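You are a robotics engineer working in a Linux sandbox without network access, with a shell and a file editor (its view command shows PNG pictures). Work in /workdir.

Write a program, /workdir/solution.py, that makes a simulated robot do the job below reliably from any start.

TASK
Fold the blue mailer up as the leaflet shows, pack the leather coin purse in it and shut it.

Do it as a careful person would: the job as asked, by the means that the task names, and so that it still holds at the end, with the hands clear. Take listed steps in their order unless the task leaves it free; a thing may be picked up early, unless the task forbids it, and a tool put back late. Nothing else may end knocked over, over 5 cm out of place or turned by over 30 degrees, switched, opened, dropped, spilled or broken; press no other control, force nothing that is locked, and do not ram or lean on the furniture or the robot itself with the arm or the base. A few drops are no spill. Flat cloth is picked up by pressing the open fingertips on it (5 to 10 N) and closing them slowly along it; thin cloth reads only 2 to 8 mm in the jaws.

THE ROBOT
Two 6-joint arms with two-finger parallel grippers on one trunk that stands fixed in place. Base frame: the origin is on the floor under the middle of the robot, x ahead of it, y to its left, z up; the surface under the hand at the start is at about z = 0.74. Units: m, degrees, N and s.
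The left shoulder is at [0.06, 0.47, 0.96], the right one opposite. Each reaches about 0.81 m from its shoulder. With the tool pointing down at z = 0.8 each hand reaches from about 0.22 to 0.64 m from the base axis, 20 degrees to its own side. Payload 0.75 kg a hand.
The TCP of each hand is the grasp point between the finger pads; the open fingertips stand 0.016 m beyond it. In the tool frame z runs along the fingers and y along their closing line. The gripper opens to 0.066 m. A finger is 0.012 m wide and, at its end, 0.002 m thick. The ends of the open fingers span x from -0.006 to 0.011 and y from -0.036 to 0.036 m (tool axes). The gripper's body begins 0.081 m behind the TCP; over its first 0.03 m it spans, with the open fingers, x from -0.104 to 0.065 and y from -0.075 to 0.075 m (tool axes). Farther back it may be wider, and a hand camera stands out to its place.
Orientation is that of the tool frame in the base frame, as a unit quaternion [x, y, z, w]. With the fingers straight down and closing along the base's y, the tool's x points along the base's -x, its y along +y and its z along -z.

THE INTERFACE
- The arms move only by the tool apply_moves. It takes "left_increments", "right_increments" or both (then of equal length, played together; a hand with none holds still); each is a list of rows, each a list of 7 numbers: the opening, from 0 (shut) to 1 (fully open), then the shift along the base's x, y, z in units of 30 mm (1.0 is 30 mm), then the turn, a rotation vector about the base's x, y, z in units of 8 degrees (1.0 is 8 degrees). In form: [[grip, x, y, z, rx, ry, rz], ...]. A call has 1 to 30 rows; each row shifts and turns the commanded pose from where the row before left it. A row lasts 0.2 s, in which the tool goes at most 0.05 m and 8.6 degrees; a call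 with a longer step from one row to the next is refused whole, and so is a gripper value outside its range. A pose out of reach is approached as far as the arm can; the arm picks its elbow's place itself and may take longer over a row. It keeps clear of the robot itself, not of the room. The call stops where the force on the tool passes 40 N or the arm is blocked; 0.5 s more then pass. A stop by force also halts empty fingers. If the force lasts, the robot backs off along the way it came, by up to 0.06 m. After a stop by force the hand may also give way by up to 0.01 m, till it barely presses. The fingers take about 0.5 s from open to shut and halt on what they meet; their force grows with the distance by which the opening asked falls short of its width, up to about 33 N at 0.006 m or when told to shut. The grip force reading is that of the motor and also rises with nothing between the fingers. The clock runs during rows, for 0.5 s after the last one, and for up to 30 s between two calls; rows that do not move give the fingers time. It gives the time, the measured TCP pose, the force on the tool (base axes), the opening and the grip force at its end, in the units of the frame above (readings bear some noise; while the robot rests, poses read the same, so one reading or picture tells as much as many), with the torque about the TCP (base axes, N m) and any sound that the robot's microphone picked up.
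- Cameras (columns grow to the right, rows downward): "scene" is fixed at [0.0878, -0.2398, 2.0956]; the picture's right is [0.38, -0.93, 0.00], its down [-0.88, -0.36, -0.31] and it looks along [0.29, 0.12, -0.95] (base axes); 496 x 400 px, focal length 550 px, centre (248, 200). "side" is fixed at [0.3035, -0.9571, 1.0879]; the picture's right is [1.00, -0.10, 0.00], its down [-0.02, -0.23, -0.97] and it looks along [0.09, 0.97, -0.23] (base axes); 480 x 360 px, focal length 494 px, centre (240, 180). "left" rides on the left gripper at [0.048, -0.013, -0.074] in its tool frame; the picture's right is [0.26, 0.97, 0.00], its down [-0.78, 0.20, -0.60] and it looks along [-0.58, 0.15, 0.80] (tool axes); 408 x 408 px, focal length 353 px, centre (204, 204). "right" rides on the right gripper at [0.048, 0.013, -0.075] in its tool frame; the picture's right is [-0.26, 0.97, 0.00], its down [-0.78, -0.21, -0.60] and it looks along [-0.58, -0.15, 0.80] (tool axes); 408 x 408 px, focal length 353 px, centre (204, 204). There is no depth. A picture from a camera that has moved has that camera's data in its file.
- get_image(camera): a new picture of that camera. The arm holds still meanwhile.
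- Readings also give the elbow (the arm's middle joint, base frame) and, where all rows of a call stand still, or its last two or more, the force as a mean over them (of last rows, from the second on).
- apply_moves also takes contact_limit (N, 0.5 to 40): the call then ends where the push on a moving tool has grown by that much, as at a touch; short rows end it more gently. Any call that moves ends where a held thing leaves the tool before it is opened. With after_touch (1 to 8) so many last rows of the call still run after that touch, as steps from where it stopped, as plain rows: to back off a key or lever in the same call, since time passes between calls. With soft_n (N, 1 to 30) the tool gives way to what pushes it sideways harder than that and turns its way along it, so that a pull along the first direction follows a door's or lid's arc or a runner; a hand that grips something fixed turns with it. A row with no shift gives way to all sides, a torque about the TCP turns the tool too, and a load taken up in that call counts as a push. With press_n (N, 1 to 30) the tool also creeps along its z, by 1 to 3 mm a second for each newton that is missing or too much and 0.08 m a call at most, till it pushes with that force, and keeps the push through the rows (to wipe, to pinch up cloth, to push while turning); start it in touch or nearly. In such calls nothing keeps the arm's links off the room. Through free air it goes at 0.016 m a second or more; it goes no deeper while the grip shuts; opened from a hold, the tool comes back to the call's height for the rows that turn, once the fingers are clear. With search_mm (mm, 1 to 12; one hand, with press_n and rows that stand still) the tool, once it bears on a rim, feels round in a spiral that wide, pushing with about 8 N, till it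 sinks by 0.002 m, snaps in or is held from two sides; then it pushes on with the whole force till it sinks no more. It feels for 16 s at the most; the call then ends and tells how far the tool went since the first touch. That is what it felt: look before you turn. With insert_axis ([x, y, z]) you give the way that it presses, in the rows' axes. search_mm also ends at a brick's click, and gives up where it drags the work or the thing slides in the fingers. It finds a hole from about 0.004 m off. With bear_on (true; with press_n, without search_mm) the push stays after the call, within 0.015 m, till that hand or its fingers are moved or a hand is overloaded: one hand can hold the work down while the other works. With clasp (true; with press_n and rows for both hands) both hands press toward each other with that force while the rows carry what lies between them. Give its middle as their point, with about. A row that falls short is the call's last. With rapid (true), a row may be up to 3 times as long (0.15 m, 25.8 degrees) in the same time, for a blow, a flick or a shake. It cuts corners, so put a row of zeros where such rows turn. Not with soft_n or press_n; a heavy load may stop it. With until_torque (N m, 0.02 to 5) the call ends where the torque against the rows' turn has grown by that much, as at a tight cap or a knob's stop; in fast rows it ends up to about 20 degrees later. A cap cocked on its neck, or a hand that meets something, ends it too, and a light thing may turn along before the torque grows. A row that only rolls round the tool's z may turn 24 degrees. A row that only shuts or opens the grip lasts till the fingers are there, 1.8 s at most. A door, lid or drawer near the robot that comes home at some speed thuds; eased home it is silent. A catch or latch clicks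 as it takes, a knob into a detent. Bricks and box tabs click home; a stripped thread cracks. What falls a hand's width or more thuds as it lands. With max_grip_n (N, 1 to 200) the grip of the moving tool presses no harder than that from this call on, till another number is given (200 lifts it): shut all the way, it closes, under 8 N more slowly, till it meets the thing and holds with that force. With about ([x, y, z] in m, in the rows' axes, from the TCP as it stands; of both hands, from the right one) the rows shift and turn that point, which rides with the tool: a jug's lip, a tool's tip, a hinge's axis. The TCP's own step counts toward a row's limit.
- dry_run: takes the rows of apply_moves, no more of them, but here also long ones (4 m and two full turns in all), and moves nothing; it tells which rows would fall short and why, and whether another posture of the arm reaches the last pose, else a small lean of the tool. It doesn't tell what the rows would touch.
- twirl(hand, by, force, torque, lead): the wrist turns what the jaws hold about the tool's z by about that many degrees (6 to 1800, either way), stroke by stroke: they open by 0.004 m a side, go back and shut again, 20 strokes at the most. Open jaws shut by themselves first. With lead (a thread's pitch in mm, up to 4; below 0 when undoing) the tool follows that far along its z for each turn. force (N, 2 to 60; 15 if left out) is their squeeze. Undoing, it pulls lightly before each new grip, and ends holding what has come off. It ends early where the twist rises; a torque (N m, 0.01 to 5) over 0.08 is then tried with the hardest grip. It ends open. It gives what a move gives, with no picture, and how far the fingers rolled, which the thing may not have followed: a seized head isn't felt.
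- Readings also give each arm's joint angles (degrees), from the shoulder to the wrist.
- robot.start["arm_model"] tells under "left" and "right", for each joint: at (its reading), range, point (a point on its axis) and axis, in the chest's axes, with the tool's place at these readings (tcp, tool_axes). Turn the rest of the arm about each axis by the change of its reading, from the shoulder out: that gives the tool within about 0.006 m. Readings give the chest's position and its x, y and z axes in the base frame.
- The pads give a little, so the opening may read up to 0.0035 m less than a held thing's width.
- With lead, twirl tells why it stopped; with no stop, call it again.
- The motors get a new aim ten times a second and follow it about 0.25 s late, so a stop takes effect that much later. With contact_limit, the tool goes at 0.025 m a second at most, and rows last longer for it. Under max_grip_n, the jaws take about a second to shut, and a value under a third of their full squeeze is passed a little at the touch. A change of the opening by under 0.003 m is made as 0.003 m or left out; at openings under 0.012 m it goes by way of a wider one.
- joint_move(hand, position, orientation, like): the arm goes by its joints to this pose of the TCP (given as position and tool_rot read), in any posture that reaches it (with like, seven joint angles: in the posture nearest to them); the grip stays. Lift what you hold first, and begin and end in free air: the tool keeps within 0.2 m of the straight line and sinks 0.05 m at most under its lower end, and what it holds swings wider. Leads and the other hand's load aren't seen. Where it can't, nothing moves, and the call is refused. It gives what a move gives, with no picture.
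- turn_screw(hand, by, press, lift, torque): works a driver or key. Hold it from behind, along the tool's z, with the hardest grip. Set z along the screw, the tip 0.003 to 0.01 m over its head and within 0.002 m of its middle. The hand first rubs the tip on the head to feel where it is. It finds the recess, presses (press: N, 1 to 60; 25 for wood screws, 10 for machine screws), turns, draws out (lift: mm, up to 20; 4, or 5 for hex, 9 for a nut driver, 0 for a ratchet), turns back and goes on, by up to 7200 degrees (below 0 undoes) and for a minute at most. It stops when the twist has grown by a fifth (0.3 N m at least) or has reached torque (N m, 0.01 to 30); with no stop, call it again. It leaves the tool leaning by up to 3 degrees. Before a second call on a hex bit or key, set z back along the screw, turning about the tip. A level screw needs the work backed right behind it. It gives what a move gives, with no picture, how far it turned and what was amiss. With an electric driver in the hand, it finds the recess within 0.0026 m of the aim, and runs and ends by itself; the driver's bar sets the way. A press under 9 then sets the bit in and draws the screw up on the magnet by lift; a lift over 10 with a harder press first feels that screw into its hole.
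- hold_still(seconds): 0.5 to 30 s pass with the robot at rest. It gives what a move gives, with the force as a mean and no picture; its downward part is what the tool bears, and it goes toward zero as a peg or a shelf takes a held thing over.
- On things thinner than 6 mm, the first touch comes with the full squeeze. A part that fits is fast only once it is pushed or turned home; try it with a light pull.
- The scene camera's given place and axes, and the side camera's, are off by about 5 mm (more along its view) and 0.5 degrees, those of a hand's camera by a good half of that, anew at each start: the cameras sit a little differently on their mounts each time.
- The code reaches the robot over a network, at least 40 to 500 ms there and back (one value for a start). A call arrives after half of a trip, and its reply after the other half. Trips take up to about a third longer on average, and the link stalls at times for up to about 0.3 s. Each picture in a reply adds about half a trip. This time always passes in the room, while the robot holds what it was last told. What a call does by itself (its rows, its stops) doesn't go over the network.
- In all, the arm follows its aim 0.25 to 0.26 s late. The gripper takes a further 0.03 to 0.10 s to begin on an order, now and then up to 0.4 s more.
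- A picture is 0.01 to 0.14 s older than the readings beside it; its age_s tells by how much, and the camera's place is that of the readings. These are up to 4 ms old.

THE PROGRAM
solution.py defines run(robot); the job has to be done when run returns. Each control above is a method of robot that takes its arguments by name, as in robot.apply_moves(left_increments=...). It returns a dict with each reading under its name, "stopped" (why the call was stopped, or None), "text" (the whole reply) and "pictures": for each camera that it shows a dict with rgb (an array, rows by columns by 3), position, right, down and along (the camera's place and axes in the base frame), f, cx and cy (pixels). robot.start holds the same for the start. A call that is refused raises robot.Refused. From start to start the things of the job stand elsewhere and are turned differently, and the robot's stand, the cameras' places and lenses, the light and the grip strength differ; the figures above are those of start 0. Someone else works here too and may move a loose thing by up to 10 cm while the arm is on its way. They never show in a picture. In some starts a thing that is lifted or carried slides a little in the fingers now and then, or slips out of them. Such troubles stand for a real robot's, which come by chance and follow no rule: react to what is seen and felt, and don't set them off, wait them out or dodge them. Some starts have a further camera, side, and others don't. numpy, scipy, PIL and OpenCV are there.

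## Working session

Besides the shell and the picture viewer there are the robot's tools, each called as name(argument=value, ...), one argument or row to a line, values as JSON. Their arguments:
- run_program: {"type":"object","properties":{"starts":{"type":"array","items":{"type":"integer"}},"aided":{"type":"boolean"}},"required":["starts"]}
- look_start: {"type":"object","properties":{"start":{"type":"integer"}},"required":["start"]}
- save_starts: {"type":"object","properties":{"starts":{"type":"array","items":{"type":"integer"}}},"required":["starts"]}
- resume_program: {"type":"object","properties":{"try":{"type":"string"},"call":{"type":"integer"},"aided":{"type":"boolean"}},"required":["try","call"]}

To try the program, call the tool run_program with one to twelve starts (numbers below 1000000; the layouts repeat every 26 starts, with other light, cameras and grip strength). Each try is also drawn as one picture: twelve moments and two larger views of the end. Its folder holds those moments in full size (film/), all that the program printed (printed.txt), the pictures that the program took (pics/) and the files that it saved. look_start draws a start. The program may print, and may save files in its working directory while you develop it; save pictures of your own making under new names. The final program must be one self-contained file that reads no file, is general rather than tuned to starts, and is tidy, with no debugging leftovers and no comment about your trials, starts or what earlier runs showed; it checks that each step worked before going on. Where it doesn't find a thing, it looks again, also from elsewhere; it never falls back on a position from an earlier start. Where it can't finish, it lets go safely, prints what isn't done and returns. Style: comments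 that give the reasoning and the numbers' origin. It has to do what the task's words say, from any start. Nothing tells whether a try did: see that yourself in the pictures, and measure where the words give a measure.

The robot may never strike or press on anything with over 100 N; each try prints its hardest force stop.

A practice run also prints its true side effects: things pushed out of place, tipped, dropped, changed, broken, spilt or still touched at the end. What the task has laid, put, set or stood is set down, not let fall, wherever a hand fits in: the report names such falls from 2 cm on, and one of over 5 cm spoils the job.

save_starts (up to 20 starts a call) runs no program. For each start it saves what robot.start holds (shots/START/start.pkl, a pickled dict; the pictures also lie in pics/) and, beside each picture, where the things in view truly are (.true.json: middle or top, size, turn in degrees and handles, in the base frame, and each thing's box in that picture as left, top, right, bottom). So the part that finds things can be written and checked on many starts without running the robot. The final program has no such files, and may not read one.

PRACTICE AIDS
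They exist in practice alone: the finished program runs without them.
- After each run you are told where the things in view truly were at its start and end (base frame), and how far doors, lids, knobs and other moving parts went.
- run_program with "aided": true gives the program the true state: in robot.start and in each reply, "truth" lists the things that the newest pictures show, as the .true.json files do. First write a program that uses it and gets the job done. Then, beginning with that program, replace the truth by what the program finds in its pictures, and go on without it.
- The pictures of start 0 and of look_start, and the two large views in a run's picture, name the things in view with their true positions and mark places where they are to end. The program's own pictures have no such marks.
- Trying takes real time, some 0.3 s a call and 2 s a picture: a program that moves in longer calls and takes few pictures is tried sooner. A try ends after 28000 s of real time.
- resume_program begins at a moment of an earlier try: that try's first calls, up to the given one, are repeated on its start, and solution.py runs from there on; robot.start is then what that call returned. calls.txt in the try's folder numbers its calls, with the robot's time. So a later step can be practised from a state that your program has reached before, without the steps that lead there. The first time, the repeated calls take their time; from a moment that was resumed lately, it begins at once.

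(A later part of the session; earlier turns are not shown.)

```bash
cd /workdir && ls && wc -l src/*.py && cat final.sh && cat go.sh && sed -n '/===== 9 /,/===== 11/p' runs/069_start15/out.txt | cut -c1-220 | head -120
```

```text
__pycache__
an1.py
an2.py
an3.py
an4.py
an5.py
bak
cal0.py
d1.py
des.py
dry.py
e1.py
e10.py
e11.py
e12.py
e13.py
e14.py
e15.py
e16.py
e17.py
e18.py
e19.py
e2.py
e20.py
e21.py
e22.py
e23.py
e24.py
e25.py
e26.py
e3.py
e30.py
e4.py
e5.py
e6.py
e7.py
e8.py
e9.py
ev.py
final.sh
fit0.py
geo0.py
go.sh
kin0.py
kp0.py
lib0.py
lib1.py
mont.py
mv.py
o.sh
ov.py
pics
rect0.py
runs
sab.py
ser.py
shots
sl.py
sm.py
solution.py
src
start0
t1.py
t10.py
t11.py
t2.py
t3.py
t4.py
t5.py
t6.py
t7.py
t8.py
t9.py
tab.py
tj.py
top.py
tr.py
v
vz.py
    0 src/0_head.py
  263 src/a_arm.py
  125 src/b_model.py
  381 src/c_vision.py
  234 src/d_moves.py
   77 src/dev.py
   61 src/dev2.py
  659 src/e_steps.py
   15 src/z_main.py
 1815 total
cat src/0_head.py src/a_arm.py src/b_model.py src/c_vision.py src/d_moves.py src/e_steps.py src/z_main.py | grep -v '^ *self\.note(' > solution.py
python3 -m py_compile solution.py
cat src/a_arm.py src/b_model.py src/c_vision.py src/d_moves.py src/e_steps.py src/dev.py src/dev2.py > solution.py
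for a in "$@"; do echo "$a" >> solution.py; done
python3 -m py_compile solution.py
277 ===== 9 the right wall up t=644
281 hold l at [-28.4 -49.8  29.3] err [2.6 1.4 0.3] F [ 6.  4. 10.] w1.9 g33 front=88 | 414 0 -88.8 
283 look [-1.  -1.5 -0.1]  |  1.5s
287 engaged r at [150.7 -23.2   2.6] err [-0.4 -0.2  0.6] F [ 16. -10.   6.] w66.0 g0  | 414 1 -88.8 
288 peeled r at [121.8 -23.9  60.2] err [-0.3 -0.9 -0.9] F [ 3.  0. -7.] w66.0 g1 lid=1? RI=14 RO=15 RT=35 | 414 2 -88.5 1
294 TEXT ['stopped in row 3 (right hand): the force on the tool passed its limit at 40 N (the readings are from after the stop); the commanded pose is now the measured one']
294 MISHAP the move was stopped in row 3 (right hand): the force on the tool passed its limit at 40 N (the readings are from after the stop); the commanded pose is now the measured one 
304 look [-0.1 -1.1  0. ]  | back=77? front=85? lid=-0? RI=1 RO=1 RT=14 2.1s
308 hold l at [-29.8 -51.8  28.6] err [ 1.2 -0.6 -0.4] F [-3. -4. 14.] w1.9 g34 front=88 | 413 2 -88.1 
310 look [-0.9 -1.6 -0. ] RBE+3 |  1.2s
314 engaged r at [147.  -26.7   3.1] err [-2.2 -3.7 -2.4] F [ 18. -11.   5.] w66.0 g1  | 413 2 -88.0 
315 peeled r at [116.3 -25.2  47.9] err [ 1.9 -2.2 -5.9] F [ 11. -10.   2.] w66.0 g1 RI=13 RO=14 RT=42 | 413 2 -87.8 
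321 engaged r at [143. -24.   3.] err [-6.2 -1.  -0.2] F [14. -9.  6.] w66.0 g0 RFE=73 RI=3 RO=-0 RT=21 | 414 3 -87.7 
322 peeled r at [125.7 -25.7  37.7] err [-3.1 -2.7 -3.3] F [ 3. -1. -8.] w66.0 g1 RFE=76 RI=8 RO=14 RT=34 | 414 3 -87.7 
323 up r at [ 47.5 -18.   70.8] err [-1.  -0.   0.3] F [10. -9.  2.] w50.2 g0 RFE=88 RO=77 RT=67 | 414 2 -87.7 
330 look [-0.2 -1.2 -0.1]  | front=85? RFE=86 RI=2 RO=39 RT=36 2.1s
330 ===== 10 the left wall rolled and locked t=750
334 hold r at [61.3 55.5 61.6] err [ 5.3 -0.1 -0.8] F [-8. 16. 10.] w1.2 g34 back=82 lid=-4 | 410 -5 -86.9 
336 look [ 1.1 -0.5  0. ]  |  3.7s
338 over l at [-68.8 -16.5  50.7] err [-1.3  1.5  0.7] F [-13.  -8.   8.] w45.0 g1 back=84 LBE=94 LFE=95 LI=11 LO=91 LT=59 lid=-6 | 409 -6 -86.7 
339 down l at [-67.9 -15.6  43.9] err [-0.9  2.4  1.4] F [-15.  -9.   5.] w42.5 g1 LBE=104 LFE=106 LI=12 LT=73 | 409 -6 -86.6 
340 down l at [-69.8 -14.5  34.4] err [0.7 3.5 6.9] F [-17.  -9.  10.] w34.4 g2 LBE=106 LI=44 | 409 -7 -86.4 
341 down l at [-72.5 -16.3  25.1] err [1.5 1.7 1.6] F [-1. -0.  4.] w24.8 g2 LBE=89 LFE=90 LI=61 LT=86 | 410 -10 -85.9 
342 low l at [-73.8 -14.2  16.2] err [ 3.2 -0.2  1.2] F [-11.  -9.   4.] w20.1 g1 LI=69 LT=90 | 410 -10 -85.9 
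344 light l at [-82.6 -14.1  16. ] err [ 0.4 -0.1  1. ] F [15.  7. -1.] w6.8 g33 LI=110 LT=70 | 409 -7 -86.8 
345 slid l at [-82.6 -13.4  15.7] err [0.4 0.6 9.7] F [ 3.  0. 32.] w6.8 g33  | 409 -7 -86.8 
350 look [0.7 0.1 0. ]  | back=74 LBE=88 LI=63 LO=52? LT=44? lid=5 6.0s
356 look [-0.2 -1.  -0.1]  | LO=51 LT=48 lid=3? 2.0s
359 look [-0.2 -0.9 -0.1]  |  1.7s
363 hold r at [61.2 53.8 62.1] err [ 5.2 -1.6 -0.3] F [-8. 15. 10.] w1.2 g33 back=84 lid=-6 | 396 -12 -85.7 
365 look [ 1.4 -0.1 -0.1]  |  3.5s
367 over l at [-68.6 -17.4  48.7] err [-1.1  0.6 -1.3] F [-11.  -8.   4.] w45.3 g1 back=86 LBE=90 LO=90 | 395 -13 -85.0 1
368 down l at [-67.9 -17.1  41.6] err [-0.9  0.9 -0.9] F [-12.  -8.   4.] w42.5 g0  | 394 -14 -84.8 
369 down l at [-71.  -15.8  28.9] err [-0.5  2.2  1.4] F [-13.  -7.   5.] w31.9 g1 back=85 LBE=95 LFE=95 LI=73 LT=58 | 394 -15 -84.7 
370 down l at [-73.9 -16.5  24.3] err [0.1 1.5 0.8] F [-9. -5.  4.] w25.1 g1 LBE=89 LFE=89 LI=83 LT=66 | 395 -16 -84.4 
371 low l at [-76.1 -13.9  16.6] err [0.9 0.1 1.6] F [-10.  -8.   3.] w21.1 g1 LI=94 LO=88 LT=70 | 396 -18 -84.3 
373 light l at [-81.8 -14.2  15.7] err [ 1.2 -0.2  0.7] F [16. 10. -8.] w6.8 g33 LI=111 | 394 -15 -85.3 
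374 slid l at [-81.8 -13.7  15.6] err [1.2 0.3 9.6] F [-8. -7. 30.] w6.8 g33 LO=90 | 394 -15 -85.3 
379 look [ 1.1  0.6 -0.1]  | back=83 LI=65 LO=52? LT=47? 2.4s
385 look [-0.3 -0.4 -0.1]  | lid=-4? 1.8s
388 look [-0.2 -0.4 -0.1]  |  1.7s
392 hold r at [57.9 53.6 63.6] err [ 1.9 -1.4  1.1] F [-6. 10.  7.] w1.2 g33 back=88 lid=-8 | 391 -17 -84.2 1
394 look [ 1.3 -0.9 -0.1]  |  1.3s
396 over l at [-68.1 -17.8  48.1] err [-0.6  0.2 -1.9] F [-13.  -8.   5.] w45.3 g1 LO=90 RT=39? | 391 -19 -83.5 1
397 down l at [-66.9 -16.8  41.2] err [ 0.1  1.2 -1.3] F [-14.  -7.   4.] w42.5 g1 back=90 lid=-10 | 392 -20 -82.9 1
398 down l at [-71.1 -16.9  27.5] err [-0.6  1.1  0. ] F [-13.  -6.   3.] w34.4 g1 LI=76 LO=85 LT=58 RT=36 RW=2 | 392 -22 -82.6 1
399 down l at [-73.4 -17.3  23.9] err [0.6 0.7 0.4] F [-13.  -7.   2.] w26.7 g0 LI=84 LO=87 LT=65 | 392 -22 -82.4 1
400 low l at [-75.8 -14.3  16.2] err [ 1.2 -0.3  1.2] F [-11.  -8.   4.] w20.8 g0 LI=92 LT=70 | 392 -22 -82.6 1
402 light l at [-82.2 -14.8  15.4] err [ 0.8 -0.8  0.4] F [14.  7. -7.] w6.8 g33 back=88 LI=110 LO=90 lid=-8 | 389 -20 -83.6 1
403 slid l at [-82.1 -14.4  15.5] err [ 0.9 -0.4  9.5] F [-10.  -7.  31.] w6.8 g33 RW=0 | 389 -20 -83.8 1
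408 look [ 1.4 -2.1 -0.2]  | back=86 LI=66 LO=52? LT=48? 2.0s
414 look [ 0.1 -0.7 -0.1]  | back=84? lid=-3? 2.0s
417 look [ 0.1 -0.7 -0. ]  |  1.8s
421 hold r at [ 30.6 -51.7  27.4] err [-0.4 -0.5 -1.6] F [ 4. -5.  4.] w1.9 g33 back=82 front=90 | 389 -19 -83.0 
423 look [ 0.6 -0.2 -0.1]  |  1.3s
430 look [ 0.  -0.7 -0.2]  | front=86? 2.1s
434 hold r at [58.8 53.1 60.9] err [ 2.8 -1.7 -1.6] F [-8. 13.  6.] w1.2 g33 back=86 lid=-6 | 400 -0 -89.5 
436 look [ 1.4 -0.1  0. ]  |  1.4s
438 over l at [-68.5 -17.7  48.2] err [-1.   0.3 -1.8] F [-10.  -8.   4.] w45.0 g0 back=88 LO=89 | 400 -2 -88.8 
439 down l at [-68.1 -17.   42.4] err [-1.1  1.  -0.1] F [-11.  -9.   3.] w41.8 g0 lid=-8 | 400 -2 -88.4 
440 down l at [-71.  -17.3  28.1] err [-0.5  0.7  0.6] F [-12.  -8.   3.] w33.2 g1 LI=75 LO=87 LT=58 | 400 -3 -88.1 
441 down l at [-73.6 -17.8  24.3] err [0.4 0.2 0.8] F [-13.  -9.   3.] w23.9 g1 LI=85 LO=89 LT=65 RW=2 | 401 -4 -87.8 
442 low l at [-74.7 -14.9  16.1] err [ 2.3 -0.9  1.1] F [-11. -10.   3.] w20.1 g0 LI=92 LT=69 | 401 -4 -87.7 
444 light l at [-80.8 -14.7  16. ] err [ 2.2 -0.7  1. ] F [13. 10. -7.] w7.1 g20 LI=110 | 399 -4 -88.5 
445 slid l at [-80.6 -14.3  15. ] err [ 2.4 -0.3  9. ] F [-0. -3. 29.] w7.1 g21 LI=101 LT=79 | 399 -4 -88.6 
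450 look [ 1.3 -0.6 -0.1]  | LI=99? 1.7s
452 TEXT ['heard: click']
452 pressed l at [-82.9 -14.5  47.8] err [ 0.1 -0.5 -1.2] F [ 8.  6. 24.] w3.1 g0 front=88? LI=95 LT=84 | 398 -4 -88.4 
459 look [ 0.1 -1.  -0.2]  | lid=-1? 3.3s
462 look [ 0.1 -0.4 -0.1]  |  1.3s
462 ===== 11 the right wall rolled and locked t=989
```

```bash
cd /workdir && cat src/a_arm.py
```

```text
import re
from copy import copy
from functools import lru_cache, partial
from itertools import product

import numpy as np
import cv2
from scipy.optimize import least_squares
from scipy.spatial import ConvexHull
from scipy.spatial.transform import Rotation

# Lengths are in mm throughout; only the calls to the robot use metres.
HANDS = ("left", "right")
SIDE = {"left": -1, "right": 1}       # the end of the mailer that each hand is nearer to
TABLE = 740.0
PLATE = (188.0, 960.0)                # the robot keeps its hands out of x and z below these
UP = np.array([0.0, 0.0, 1.0])
TIP = np.array([5.0, 0.0, 16.0])      # middle of the shut fingertips, tool frame
CAMERA = {"left": np.array([48.0, -13, -74]), "right": np.array([48.0, 13, -75])}      # tool frame
CAMERA_AXIS = {"left": np.array([-0.58, 0.15, 0.8]), "right": np.array([-0.58, -0.15, 0.8])}
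OPEN = 66.0
STIFFNESS = np.array([150.0, 280.0, 280.0, 25.0, 80.0, 25.0])   # of the joints, N m / rad
SAG = np.array([0, 0.19, 0.15, 0.7, 0.5, 0])                     # degrees per N m of gravity
FRICTION = np.array([0.18, 0.43, 0.45, 0.14, 0.26, 0.2])         # degrees by which a turning joint trails
FRICTION_PER_LOAD = np.array([0, 0.12, 0, 0, 0, 0])
JOINTS = [0, 1, 3, 4, 5, 6]           # the third of the seven readings is a dummy


class Failed(Exception):
    """A step did not go as planned."""


def unit(v):
    v = np.asarray(v, float)
    return v / np.linalg.norm(v)


def turn(rotvec):
    return cv2.Rodrigues(np.asarray(rotvec, float))[0]


def rotvec(matrix):
    return Rotation.from_matrix(matrix).as_rotvec()


def axes(z, x_hint):
    """Tool orientation with the fingers along z and the camera's side towards x_hint."""
    z = unit(z)
    x = unit(np.asarray(x_hint, float) - z * (z @ x_hint))
    return np.column_stack([x, np.cross(z, x), z])


def sind(a):
    return np.sin(np.radians(a))


def cosd(a):
    return np.cos(np.radians(a))


class Arm:
    def __init__(self, start, name):
        self.name = name
        model = start["arm_model"][name]
        chest = np.array([0.0, 0.0, start["chest position"][2]]) * 1000
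        self.q_model = np.radians(model["at"])[JOINTS]
        self.points = np.array(model["point"])[JOINTS] * 1000 + chest
        self.axes = np.array([unit(model["axis"][j]) for j in JOINTS])
        self.limits = np.radians(model["range"])[JOINTS]
        self.tool = Rotation.from_matrix(np.array(model["tool_axes"]).T).as_matrix()
        self.tip = np.array(model["tcp"]) * 1000 + chest + self.tool @ TIP
        self.offset = np.zeros(6)     # true joint angles minus the read ones
        self.mount = np.zeros(6)      # how the camera sits off its given place: mm and degrees
        self.read(start)
        self.forget_command()
        self.gap = OPEN

    def forward(self, q, jacobian=False):
        R, t = np.eye(3), np.zeros(3)
        points, directions = np.zeros((6, 3)), np.zeros((6, 3))
        for j in range(6):
            points[j], directions[j] = R @ self.points[j] + t, R @ self.axes[j]
            R = R @ turn(self.axes[j] * (q[j] - self.q_model[j]))
            t = points[j] - R @ self.points[j]
        p, R = R @ self.tip + t, R @ self.tool
        if jacobian:
            self.joints = points
            return p, R, np.vstack([np.cross(directions, p - points).T, directions.T])
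        return p, R

    def inverse(self, p, R, q):
        scale = np.array([1, 1, 1, 200, 200, 200.0])
        q = q.copy()
        for _ in range(60):
            p1, R1, J = self.forward(q, True)
            error = np.r_[p - p1, rotvec(R @ R1.T)] * scale
            if np.abs(error).max() < 0.01:
                break
            J = J * scale[:, None]
            step = np.linalg.solve(J.T @ J + 4 * np.eye(6), J.T @ error)
            q += step * min(1, 0.3 / np.abs(step).max())
        return q

    def solve(self, p, R):
        """True joint angles for a pose, with the wrist bent the way that keeps it off its limits."""
        bearing = np.arctan2(p[1] - self.points[0][1], p[0] - self.points[0][0])
        q = self.q_model.copy()
        q[0] += np.sign(self.axes[0][2]) * (bearing - np.arctan2(*(self.tip - self.points[0])[1::-1]))
        p0, R0 = self.forward(q)
        for t in (0.33, 0.67, 1):
            q = self.inverse(p0 + t * (p - p0), turn(t * rotvec(R @ R0.T)) @ R0, q)
        if q[4] < 0:
            q = q * (1, 1, 1, 1, -1, 1) + (0, 0, 0, np.pi, 0, np.pi)
        q[3:] = (q[3:] + np.pi) % (2 * np.pi) - np.pi
        return q

    def reaches(self, p, R, bend=18):
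        """Whether a pose can be held with the elbow and the wrist both bent and no joint at its limit."""
        q = self.solve(p, R)
        tip = self.forward(q, True)[0]
        inside = ((q > self.limits[:, 0] + 0.05) & (q < self.limits[:, 1] - 0.05)).all()
        return inside and np.linalg.norm(tip - p) < 1 and q[4] > np.radians(bend) and np.linalg.norm(self.joints[4] - self.joints[1]) < 585

    def placed(self, q, p):
        """The joint angles that bring the fingertips to p with the wrist joints left as they are."""
        q = q.copy()
        for _ in range(12):
            tip, _, J = self.forward(q, True)
            if np.abs(p - tip).max() < 0.05:
                break
            step = np.linalg.solve(J[:3, :3].T @ J[:3, :3] + 100 * np.eye(3), J[:3, :3].T @ (p - tip))
            q[:3] += step * min(1, 0.3 / np.abs(step).max())
        return q

    def route(self, q0, q1):
        """Poses on a straight line between two postures. The wrist joints turn evenly, so that the wrist
        neither stretches out on the way nor meets its limits."""
        p0, p1 = self.forward(q0)[0], self.forward(q1)[0]
        n = int(max(1, np.ceil(np.linalg.norm(p1 - p0) / 25), np.ceil(np.degrees(np.abs(q1 - q0).max()) / 7)))
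        return [self.forward(self.placed(q0 + (q1 - q0) * t, p0 + (p1 - p0) * t)) for t in np.arange(1, n + 1) / n]

    def read(self, reply):
        R = Rotation.from_quat(reply[self.name + "_tool_rot"]).as_matrix()
        p = np.array(reply[self.name + "_position"]) * 1000 + R @ TIP
        self.q = self.inverse(p, R, np.radians(reply[self.name + "_joint angles"])[JOINTS])
        self.force = np.array(reply[self.name + "_wrist_force"])
        self.width = reply[self.name + "_width"] * 1000

    def forget_command(self):
        self.way, self.push = np.zeros(6), np.zeros(3)
        self.guess_command()

    def guess_command(self):
        """A row that falls short leaves the command where the arm got to."""
        self.aim, self.anchor, self.exact = self.q.copy(), self.q.copy(), False
        self.command = self.forward(self.aim + self.lead())

    def pose(self):
        return self.forward(self.q + self.offset)

    def goal(self):
        return self.forward(self.aim + self.offset)

    def lead(self):
        """How far the command has to lead the joints: their sag under gravity, friction and push."""
        p, R, J = self.forward(self.aim, True)
        shoulder, elbow, wrist = self.joints[[1, 2, 4]]
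        load = np.zeros(6)
        for centre, kg, n in (((shoulder + elbow) / 2, 0.8, 2), ((elbow + wrist) / 2, 0.75, 3), (wrist + 90 * R[:, 2], 0.75, 6)):
            load[:n] += (np.cross(centre - self.joints, -9.81e-3 * kg * UP) * J[3:].T).sum(1)[:n]
        drag = FRICTION + FRICTION_PER_LOAD * np.abs(load)
        return np.radians(self.way * drag - SAG * load) + J[:3].T @ self.push / 1000 / STIFFNESS

    def row(self, p, R, gap, push):
        """The row that brings the true fingertips to (p, R), pushing there with this force."""
        self.push = push
        self.aim = self.inverse(p, R, self.aim + self.offset) - self.offset
        # Play of 0.05 degrees keeps the lead from flipping on a joint that barely moves.
        play = np.radians(0.05)
        moved = np.abs(self.aim - self.anchor) > play
        self.way[moved] = np.sign(self.aim - self.anchor)[moved]
        self.anchor = np.clip(self.anchor, self.aim - play, self.aim + play)
        p1, R1 = self.forward(self.aim + self.lead())
        p0, R0 = self.command
        shift, spin = (p1 - R1 @ TIP) - (p0 - R0 @ TIP), np.degrees(rotvec(R1 @ R0.T))
        scale = min(1, 49 / (np.linalg.norm(shift) + 1e-9), 8.5 / (np.linalg.norm(spin) + 1e-9))
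        # The robot counts in 0.1 mm and 0.01 degrees; rounding here keeps both sums alike.
        shift, spin = np.round(shift * scale, 1), np.round(spin * scale, 2)
        R1 = turn(np.radians(spin)) @ R0
        self.command = (p0 - R0 @ TIP + shift + R1 @ TIP, R1)
        self.gap = gap
        return [float(v) for v in (gap / OPEN, *shift / 30, *spin / 8)]


def glide(start, end, step=20.0, degrees=7.5):
    """Evenly spaced (tip, orientation, gap, push) from start, exclusive, to end."""
    (p0, R0, _, f0), (p1, R1, gap, f1) = start, end
    spin = rotvec(R1 @ R0.T)
    n = int(max(1, np.ceil(np.linalg.norm(p1 - p0) / step), np.ceil(np.degrees(np.linalg.norm(spin)) / degrees)))
    return [(p0 + (p1 - p0) * k / n, turn(spin * k / n) @ R0, gap, f0 + (f1 - f0) * k / n) for k in range(1, n + 1)]


class Rig:
    def __init__(self, robot):
        self.robot = robot
        self.arm = {h: Arm(robot.start, h) for h in HANDS}
        self.reply = robot.start
        self.clicks = 0

    def path(self, hand, stops, step):
        arm = self.arm[hand]
        last, rows = (*arm.goal(), arm.gap, arm.push), []
        for stop in stops:
            stop = tuple(stop) + (None,) * (4 - len(stop))
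            stop = (np.asarray(stop[0], float),) + tuple(b if a is None else a for a, b in zip(stop[1:], last[1:]))
            rows += glide(last, stop, step)
            last = stop
        return rows

    def move(self, step=20.0, wait=0, touch=None, carrying=False, **stops):
        """Take the hands through their lists of (tip[, orientation[, gap[, push]]])."""
        paths = {h: self.path(h, s, step) for h, s in stops.items()}
        n = max(map(len, paths.values())) + wait
        done = 0
        while done < n:
            batch = range(done, min(n, done + 30))
            args = {h + "_increments": [self.arm[h].row(*path[min(k, len(path) - 1)]) for k in batch] for h, path in paths.items()}
            if touch:
                args["contact_limit"] = touch
            self.reply = self.robot.apply_moves(**args)
            for arm in self.arm.values():
                arm.read(self.reply)
            done = batch.stop
            self.clicks += "click" in self.reply["text"]
            stopped = self.reply["stopped"]
            if stopped:
                # A stop resets the command of both arms, so one that was holding has to press anew.
                for h, arm in self.arm.items():
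                    paths.setdefault(h, [(*arm.goal(), arm.gap, arm.push)])
                    arm.forget_command()
                if carrying or "left the tool" not in stopped:
                    raise Failed("the move was " + stopped)
                # A flap that folds away between the jaws counts as a slip, too: go on from that row.
                row = re.search(r"row (\d+)", stopped)
                done = min(n - 1, batch.start + int(row[1])) if row else batch.start
            for h in paths:
                if h + " hand out of reach" in self.reply["text"]:
                    self.arm[h].guess_command()
                    raise Failed(f"the {h} hand could not reach")

    def jump(self, hand, p, R):
        """A move by the joints; it also tells exactly which pose the robot is commanded to."""
        arm = self.arm[hand]
        aim = arm.inverse(p, R, arm.q + arm.offset) - arm.offset
        p1, R1 = arm.forward(aim)
        position, quaternion = np.round((p1 - R1 @ TIP) / 1000, 4), Rotation.from_matrix(R1).as_quat()
        self.reply = self.robot.joint_move(hand=hand, position=position.tolist(), orientation=quaternion.tolist())
        arm.read(self.reply)
        arm.forget_command()
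        arm.command, arm.exact = (position * 1000 + R1 @ TIP, R1), True

    def picture(self, camera):
        return self.robot.get_image(camera=camera)["pictures"][camera]
```

```bash
cd /workdir && cat src/b_model.py src/d_moves.py
```

```text
# ---------------------------------------------------------------- the mailer
# Coordinates on the flat blank: u runs to the right along the base, v from its middle towards the
# lid. The outlines were measured in the hand cameras' pictures; the card is 2 mm thick.
def mirrored(half):
    return half + [(-u, v) for u, v in half[::-1] if u]


def make_panels():
    """name: (parent, a point of the crease, direction away from the crease, outline)."""
    panels = {
        "base": (None, (0, 0), (0, 0), mirrored([(87, -51.2), (87, 51.2)])),
        "front": ("base", (0, -51.2), (0, -1), mirrored([(0, -88), (7.4, -91.2), (10.5, -98.6), (84.2, -98.6), (84.2, -51.2)])),
        "back": ("base", (0, 51.2), (0, 1), mirrored([(84.2, 51.2), (84.2, 98.6)])),
        "lid": ("back", (0, 98.6), (0, 1), mirrored([(77.1, 98.6), (77.1, 198.4)])),
        "tuck": ("lid", (0, 198.4), (0, 1), mirrored([(72, 198.4), (72, 219), (70.3, 227), (66, 234), (59, 238.7), (51, 240.3)])),
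    }
    ear = [(84.2, 54.2), (126, 54.2), (130, 58), (130, 81), (105, 95.4), (84.2, 96.7)]
    wing = [(77.1, 101.3), (88, 106), (96, 113.3), (106.4, 127.8), (114.8, 143.5), (114.8, 180), (77.1, 192.5)]
    for hand, s in SIDE.items():
        for name, parent, u0, outline in (
                ("front ear", "front", 84.2, [(u, -v) for u, v in ear]),
                ("back ear", "back", 84.2, ear),
                ("wing", "lid", 77.1, wing),
                ("outer", "base", 87, [(87, -52.2), (134.6, -52.2), (134.6, 52.2), (87, 52.2)]),
                ("top", hand + " outer", 134.6, [(134.6, -48.7), (140.2, -48.7), (140.2, 48.7), (134.6, 48.7)]),
                ("inner", hand + " top", 140.2, [(140.2, -48.4), (185.5, -45.5), (185.5, 45.5), (140.2, 48.4)])):
            panels[hand + " " + name] = (parent, (s * u0, 0), (s, 0), [(s * u, v) for u, v in outline])
    return panels


PANELS = make_panels()


def rim(panel, spacing):
    """Points along a panel's outline, in flat coordinates."""
    corners = np.array([(u, v, 0.0) for u, v in PANELS[panel][3]])
    return np.vstack([np.linspace(a, b, int(np.linalg.norm(b - a) / spacing) + 1, endpoint=False)
                      for a, b in zip(corners, np.roll(corners, -1, 0))])


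def sheet(panel):
    """Points all over a panel, in flat coordinates."""
    outline = np.array(PANELS[panel][3], np.float32)
    (u0, v0), (u1, v1) = outline.min(0), outline.max(0)
    inside = [(u, v, 0.0) for u in np.arange(u0 + 4, u1, 9) for v in np.arange(v0 + 4, v1, 9)
              if cv2.pointPolygonTest(outline, (float(u), float(v)), False) > 0]
    return np.vstack([rim(panel, 5)] + inside)


SHEETS = {panel: sheet(panel) for panel in PANELS}


class Mailer:
    """Where the mailer lies and how far each crease is folded (degrees, 0 is flat)."""

    def __init__(self, x, y, yaw):
        self.x, self.y, self.yaw = x, y, yaw
        self.fold = dict.fromkeys(list(PANELS)[1:], 0.0)
        self.firm = frozenset()     # creases that a locked side wall holds square

    def copy(self):
        twin = Mailer(self.x, self.y, self.yaw)
        twin.fold, twin.firm = dict(self.fold), self.firm
        return twin

    def frame(self, panel="base", folds=None, parent_frame=None):
        """(R, t) that take a panel's flat coordinates, height from its mid-plane, into the room."""
        parent, crease, away, _ = PANELS[panel]
        if parent is None:
            return turn(UP * np.radians(self.yaw)), np.array([self.x, self.y, TABLE + 1])
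        R, t = parent_frame or self.frame(parent, folds)
        angle = (folds or {}).get(panel, self.fold[panel])
        hinge, crease = turn(np.radians(angle) * np.array([away[1], -away[0], 0.0])), np.array([*crease, 0.0])
        return R @ hinge, t + R @ (crease - hinge @ crease)

    def frames(self):
        frames = {}
        for panel, (parent, *_) in PANELS.items():
            frames[panel] = self.frame(panel, None, frames.get(parent))
        return frames

    def at(self, u, v, height, panel="base", folds=None):
        R, t = self.frame(panel, folds)
        return t + R @ (u, v, height)

    def polygons(self):
        return [np.array(PANELS[panel][3]) @ R[:, :2].T + t for panel, (R, t) in self.frames().items()]

    def cloud(self):
        return np.vstack([SHEETS[panel] @ R.T + t for panel, (R, t) in self.frames().items()])


# ---------------------------------------------------------------- the hand's shape
def block(*spans):
    return np.array(np.meshgrid(*spans), float).reshape(3, -1).T


@lru_cache(None)
def hand_parts(gap):
    """(corners, face equations) of convex pieces that cover the hand, from its fingertips in tool axes."""
    finger = np.array([(0, 0, 16), (10, 0, 16), (0, 2, 16), (10, 2, 16), (-28, 5, -50), (20, 4, -29), (-28, 33, -50),
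                       (20, 23, -29), (-25, 5, -70), (20, 5, -70), (-25, 42, -70), (20, 42, -70)]) + (0, gap / 2, 0)
    parts = [finger, finger * (1, -1, 1),
             block((-30, 25), (-75, 75), (-111, -70)),      # the fingers' rail
             block((-104, -25), (-23, 23), (-135, -81)),    # a bracket on the far side
             block((25, 65), (-28, 28), (-111, -66)),       # the camera
             block((-45, 45), (-35, 35), (-200, -111))]     # motor and wrist
    return [(part - TIP, ConvexHull(part - TIP).equations) for part in parts]


def hand_cloud(p, R, gap):
    points = [(part[:, None] * t + part * (1 - t)).reshape(-1, 3) for part, _ in hand_parts(round(gap)) for t in (0.2, 0.5)]
    return np.unique(np.vstack(points).round(), axis=0) @ R.T + p


def clearance(cloud, p, R, gap):
    """How far the hand is from the cloud, the table and the robot's own base plate."""
    parts = hand_parts(round(gap))
    local = (cloud - p) @ R
    local = local[(np.abs(local - (-25, 0, -95)) < (125, 110, 135)).all(1)]
    room = [(local @ faces[:, :3].T + faces[:, 3]).max(1).min(initial=25.0) - 1 for _, faces in parts]
    corners = np.vstack([part for part, _ in parts]) @ R.T + p
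    return min(*room, corners[:, 2].min() - TABLE, np.maximum(corners[:, 0] - PLATE[0], corners[:, 2] - PLATE[1]).min())


# ---------------------------------------------------------------- getting about and looking
OTHER = {"left": "right", "right": "left"}


def leaning(yaw, hand, lean, towards=0.0, roll=0.0):
    """The hand leans from upright towards its own side (0) or the robot (90). Unrolled, its camera is
    on the low side; rolled by 90 it faces the robot and the fingers close along the lean."""
    s = SIDE[hand]
    d = np.array([s * cosd(towards), -sind(towards), 0])
    R = axes(-sind(lean) * d - cosd(lean) * UP, cosd(lean) * d - sind(lean) * UP)
    return turn(UP * np.radians(yaw)) @ R @ turn(UP * np.radians(s * roll))


class Bench:
    """What is known of the table, and how to get about over it."""

    def __init__(self, robot):
        self.rig = Rig(robot)
        self.arm = self.rig.arm
        self.m = None                      # the mailer
        self.loose = set()                 # its creases that were worked since the last look
        self.purse = None                  # x, y and yaw, as last seen
        self.leaflet = np.zeros((0, 3))    # points along its foot
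        self.holder = None                 # the hand that holds the mailer down
        self.scene_correction = np.eye(4)

    def at(self, hand, u, v, z):
        """A point by the mailer: u towards this hand's side, z above the table."""
        return self.m.at(SIDE[hand] * u, v, z - 1)

    def tilt(self, hand, lean, towards=0.0, roll=0.0):
        return leaning(self.m.yaw, hand, lean, towards, roll)

    def obstacles(self, hand):
        other = self.arm[OTHER[hand]]
        # The leaflet leans back by about 35 degrees; it is taken to stand steeper than that.
        clouds = [hand_cloud(*other.goal(), other.gap)] + [self.leaflet[::2] + (0.55 * z, 0, z) for z in range(0, 300, 12)]
        if self.m:
            clouds.append(self.m.cloud())
        if self.purse is not None:
            clouds.append(block(range(-52, 53, 8), range(-24, 25, 8), [24]) @ turn(UP * np.radians(self.purse[2])).T + (*self.purse[:2], TABLE))
        return np.vstack(clouds)

    def plan(self, hand, p, R, gap):
        """The shortest of some ways to a pose on which the hand keeps clear of everything."""
        arm, cloud = self.arm[hand], self.obstacles(hand)
        q0, q1 = arm.aim + arm.offset, arm.solve(p, R)
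        p0, R0 = arm.goal()
        outward = np.array([0, -SIDE[hand], 0])
        def escapes(q, tip, R):
            shifts = (-50 * R[:, 2], 60 * UP, -100 * R[:, 2], 130 * UP, 90 * outward + 40 * UP, 150 * outward + 80 * UP)
            return [(0, q)] + [(np.linalg.norm(d), arm.placed(q, tip + d)) for d in shifts]
        def leg(a, b, width):
            poses = arm.route(a, b) if a is not b else []
            return [(*pose, width) for pose in poses]
        def room(stops, at_end):
            """Near its ends a way may be as tight as those ends are."""
            return min((clearance(cloud, *stop) - min(10, *(c + 0.15 * np.linalg.norm(stop[0] - tip) - 1 for tip, c in at_end))
                        for stop in stops), default=0)
        at_end = [(p0, clearance(cloud, p0, R0, arm.gap)), (p, clearance(cloud, p, R, gap))]
        outs = [(cost, q, leg(q0, q, arm.gap)) for cost, q in escapes(q0, p0, R0)]
        ins = [(cost, q, leg(q, q1, gap)) for cost, q in escapes(q1, p, R)]
        outs, ins = ([way for way in ways if room(way[2], at_end) >= 0] for ways in (outs, ins))
        best = (-np.inf, None)
        for out, into in sorted(((a, b) for a in outs for b in ins), key=lambda pair: pair[0][0] + pair[1][0]):
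            middle = leg(out[1], into[1], gap)
            best = max(best, (room(middle, at_end), out[2] + middle + into[2]), key=lambda way: way[0])
            if best[0] >= 0:
                break
        if best[0] < -6:
            raise Failed(f"no free way for the {hand} hand")
        return best[1]

    def go(self, **goals):
        self.rig.move(step=40, **{hand: self.plan(hand, *goal[:3]) for hand, goal in goals.items()})

    def rise(self, hand, *by):
        """Stop pushing and move off by these steps: outward, towards the lid and up."""
        arm = self.arm[hand]
        arm.push = np.zeros(3)
        p = arm.goal()[0]
        self.rig.move(**{hand: [(p + self.m.frame()[0] @ (SIDE[hand] * u, v, z),) for u, v, z in by]})
        if hand == self.holder:
            self.holder = None

    def overlook(self, hand, x, y):
        """A pose out of the way, from which the hand's camera sees this spot from the side and above."""
        return np.array([np.clip(x, 300, 450), y - SIDE[hand] * 250, TABLE + 150]), leaning(-90, hand, 8), OPEN

    def settle(self, goals):
        goals = {h: goal for h, goal in goals.items() if np.linalg.norm(goal[0] - self.arm[h].goal()[0]) > 25 or self.arm[h].gap < OPEN}
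        if goals:
            self.go(**goals)
        for hand, arm in self.arm.items():
            if hand != self.holder and not arm.exact:
                self.rig.jump(hand, *arm.goal())

    def aside(self):
        self.settle({h: (np.array([330.0, -SIDE[h] * 420, TABLE + 220]), leaning(-90, h, 8), OPEN) for h in HANDS})

    def view(self, camera):
        arm = self.arm.get(camera)
        return View(self.rig.picture(camera), hand_correction(arm, arm.q, arm.offset, arm.mount) if arm else self.scene_correction)

    def look(self):
        """Withdraw the free hands and see how the mailer stands. Returns how far it has moved."""
        free = [h for h in HANDS if h != self.holder]
        x, y, _ = (self.m.at(0, -51, 0) + self.m.at(0, 198, 0, "lid")) / 2
        self.settle({h: self.overlook(h, x - 20, y) for h in free})
        return self.update([self.view(camera) for camera in ("scene", *free)])

    def update(self, views):
        before = self.m.at(0, 0, 0)
        self.m, edges = track(self.m, views, sorted(self.loose))
        if edges < 40:
            raise Failed("the mailer is not seen where it was")
        self.loose = set()
        return np.linalg.norm(self.m.at(0, 0, 0) - before)

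    def find_blank(self):
        """Find the flat blank in the scene camera's picture or, failing that, in a hand's."""
        self.aside()
        for camera in ("scene", "scene", *HANDS):
            if camera in HANDS:
                self.settle({camera: self.overlook(camera, 380, 0)})
            view = self.view(camera)
            if camera == "scene":
                self.leaflet = leaflet_foot(view)
            *pose, share = locate(view, view.card, mailer_shape(Mailer(0, 0, 0)), np.array([380.0, 0]), 330, np.arange(-270, 90, 5), 5)
            if share > 0.45:
                blank = Mailer(*pose)
                fit(blank, [view], {}, (0.01, 0.001), (5, 3, 2))
                return blank, view
        raise Failed("the mailer was not found")

    def viewpoints(self, hand, count):
        """Poses that show the blank from postures as unlike each other as can be."""
        arm, cloud, poses, postures = self.arm[hand], self.obstacles(hand), [], []
        for lean, towards, roll, distance in product((0, 18, 36, 52), (-30, 10, 50), range(-90, 91, 45), (260, 330)):
            R = leaning(-90, hand, lean, towards, roll)
            axis = R @ CAMERA_AXIS[hand]
            p = self.m.at(0, 45, 0) - distance * axis - R @ (CAMERA[hand] - TIP)
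            if axis[2] < -0.5 and p[2] > TABLE + 75 and arm.reaches(p, R, 25) and clearance(cloud, p, R, OPEN) > 23:
                poses.append((p, R, OPEN))
                postures.append(arm.solve(p, R) * (2, 2, 2, 1, 1.5, 0.7))
        apart = np.linalg.norm(np.array(postures)[:, None] - postures, axis=2)
        chosen = [int(apart.sum(1).argmax())]
        while len(chosen) < min(count, len(poses)):
            chosen.append(int(apart[chosen].min(0).argmax()))
        tour = [chosen.pop(0)]
        while chosen:
            tour.append(chosen.pop(int(apart[tour[-1], chosen].argmin())))
        return [poses[k] for k in tour]

    def survey(self):
        """Find the blank and use it as a gauge: the hands are read up to 20 mm from where they are, and
        the folds need about 2 mm."""
        for hand, arm in self.arm.items():
            self.rig.jump(hand, *arm.pose())
        self.m, _ = self.find_blank()
        for attempt in range(3):
            before, sightings = self.m, []
            for hand, arm in self.arm.items():
                for pose in self.viewpoints(hand, 10):
                    self.go(**{hand: pose})
                    view = self.view(hand)
                    information = register(self.m, view)
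                    if information is not None:
                        sightings.append((hand, arm.q.copy(), view, information))
                self.aside()
            self.m, view = self.find_blank()
            moved = np.linalg.norm(self.m.at(0, 150, 0) - before.at(0, 150, 0)) + np.linalg.norm(self.m.at(0, 0, 0) - before.at(0, 0, 0))
            if moved < 5 and all(sum(h == hand for h, *_ in sightings) >= 5 for hand in HANDS):
                break
        else:
            raise Failed("the arms could not be gauged on the blank")
        motion, misfit = adjust(self.arm, sightings, before.at(0, 0, 0))
        self.note("gauged %d %s" % (len(sightings), misfit.round(1)))
        x, y, *_ = motion @ (*before.at(0, 0, 0), 1)
        self.m = Mailer(x, y, before.yaw + np.degrees(rotvec(motion[:3, :3])[2]))
        view = self.view("scene")
        view.place = motion @ view.place
        fit(self.m.copy(), [view], {}, (8, 0.5), (4, 3, 2, 2), (1e-3,) * 3)
        self.scene_correction = view.place @ np.linalg.inv(view.given)
        self.leaflet = leaflet_foot(view)

    def in_box(self, point):
        """(u, v) of a point on the table."""
        return (np.asarray(point[:2]) - (self.m.x, self.m.y)) @ self.m.frame()[0][:2, :2]

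    def at_box(self, point):
        """Whether a purse with its middle here is in the finished box or may lean on it."""
        return bool(self.m.firm) and (np.abs(self.in_box(point)) < (150, 80)).all()

    def spot_purse(self, camera, near, reach):
        """The purse's x, y and yaw, or None."""
        view = self.view(camera)
        x, y, (yaw, _), _ = locate(view, view.orange, purse_shape, np.array(near[:2]), reach, product(range(-180, 0, 6), [0]), 3)
        tilts, reach = ((-30, 0, 30), 24) if self.at_box((x, y)) else ([0], 10)
        x, y, (yaw, tilt), share = locate(view, view.orange, purse_shape, np.array([x, y]), reach, product(yaw + np.arange(-9, 10, 1.5), tilts), 1)
        self.note("purse %s %s %.2f" % (camera, np.round([x, y, yaw, tilt]), share))
        return np.array([x, y, yaw]) if share > 0.3 else None

    def find_purse(self):
        """Look where the scene camera shows the purse or where it was, then all over the table."""
        hints = [self.spot_purse("scene", (460, -130), 330), self.purse]
        if hints[0] is not None and self.at_box(hints[0]):
            # From the side, the box's walls would hide it.
            self.purse = hints[0]
            return self.purse
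        for x, y in [hint[:2] for hint in hints if hint is not None] + [(450, -150), (450, -330), (330, -250), (450, 30)]:
            self.settle({"right": self.overlook("right", x, y)})
            found = self.spot_purse("right", (x, y), 170)
            if found is not None:
                self.purse = found
                return found
        raise Failed("the purse was not found")

    def back_off(self):
        """After a mishap: let go and draw the hands back the way their fingers point."""
        self.holder = None
        for hand, arm in self.arm.items():
            arm.forget_command()
            p, R = arm.goal()
            if p[2] > TABLE + 120 and clearance(self.obstacles(hand), p, R, arm.gap) > 23:
                continue
            gap = min(OPEN, max(arm.gap, arm.width + 12))
            for stops in ([(p + 2 * UP, R, gap)] * 3, [(p - 70 * R[:, 2] + 5 * UP,)]):
                try:
                    self.rig.move(step=10, **{hand: stops})
                except (Failed, self.rig.robot.Refused):
                    arm.forget_command()
```

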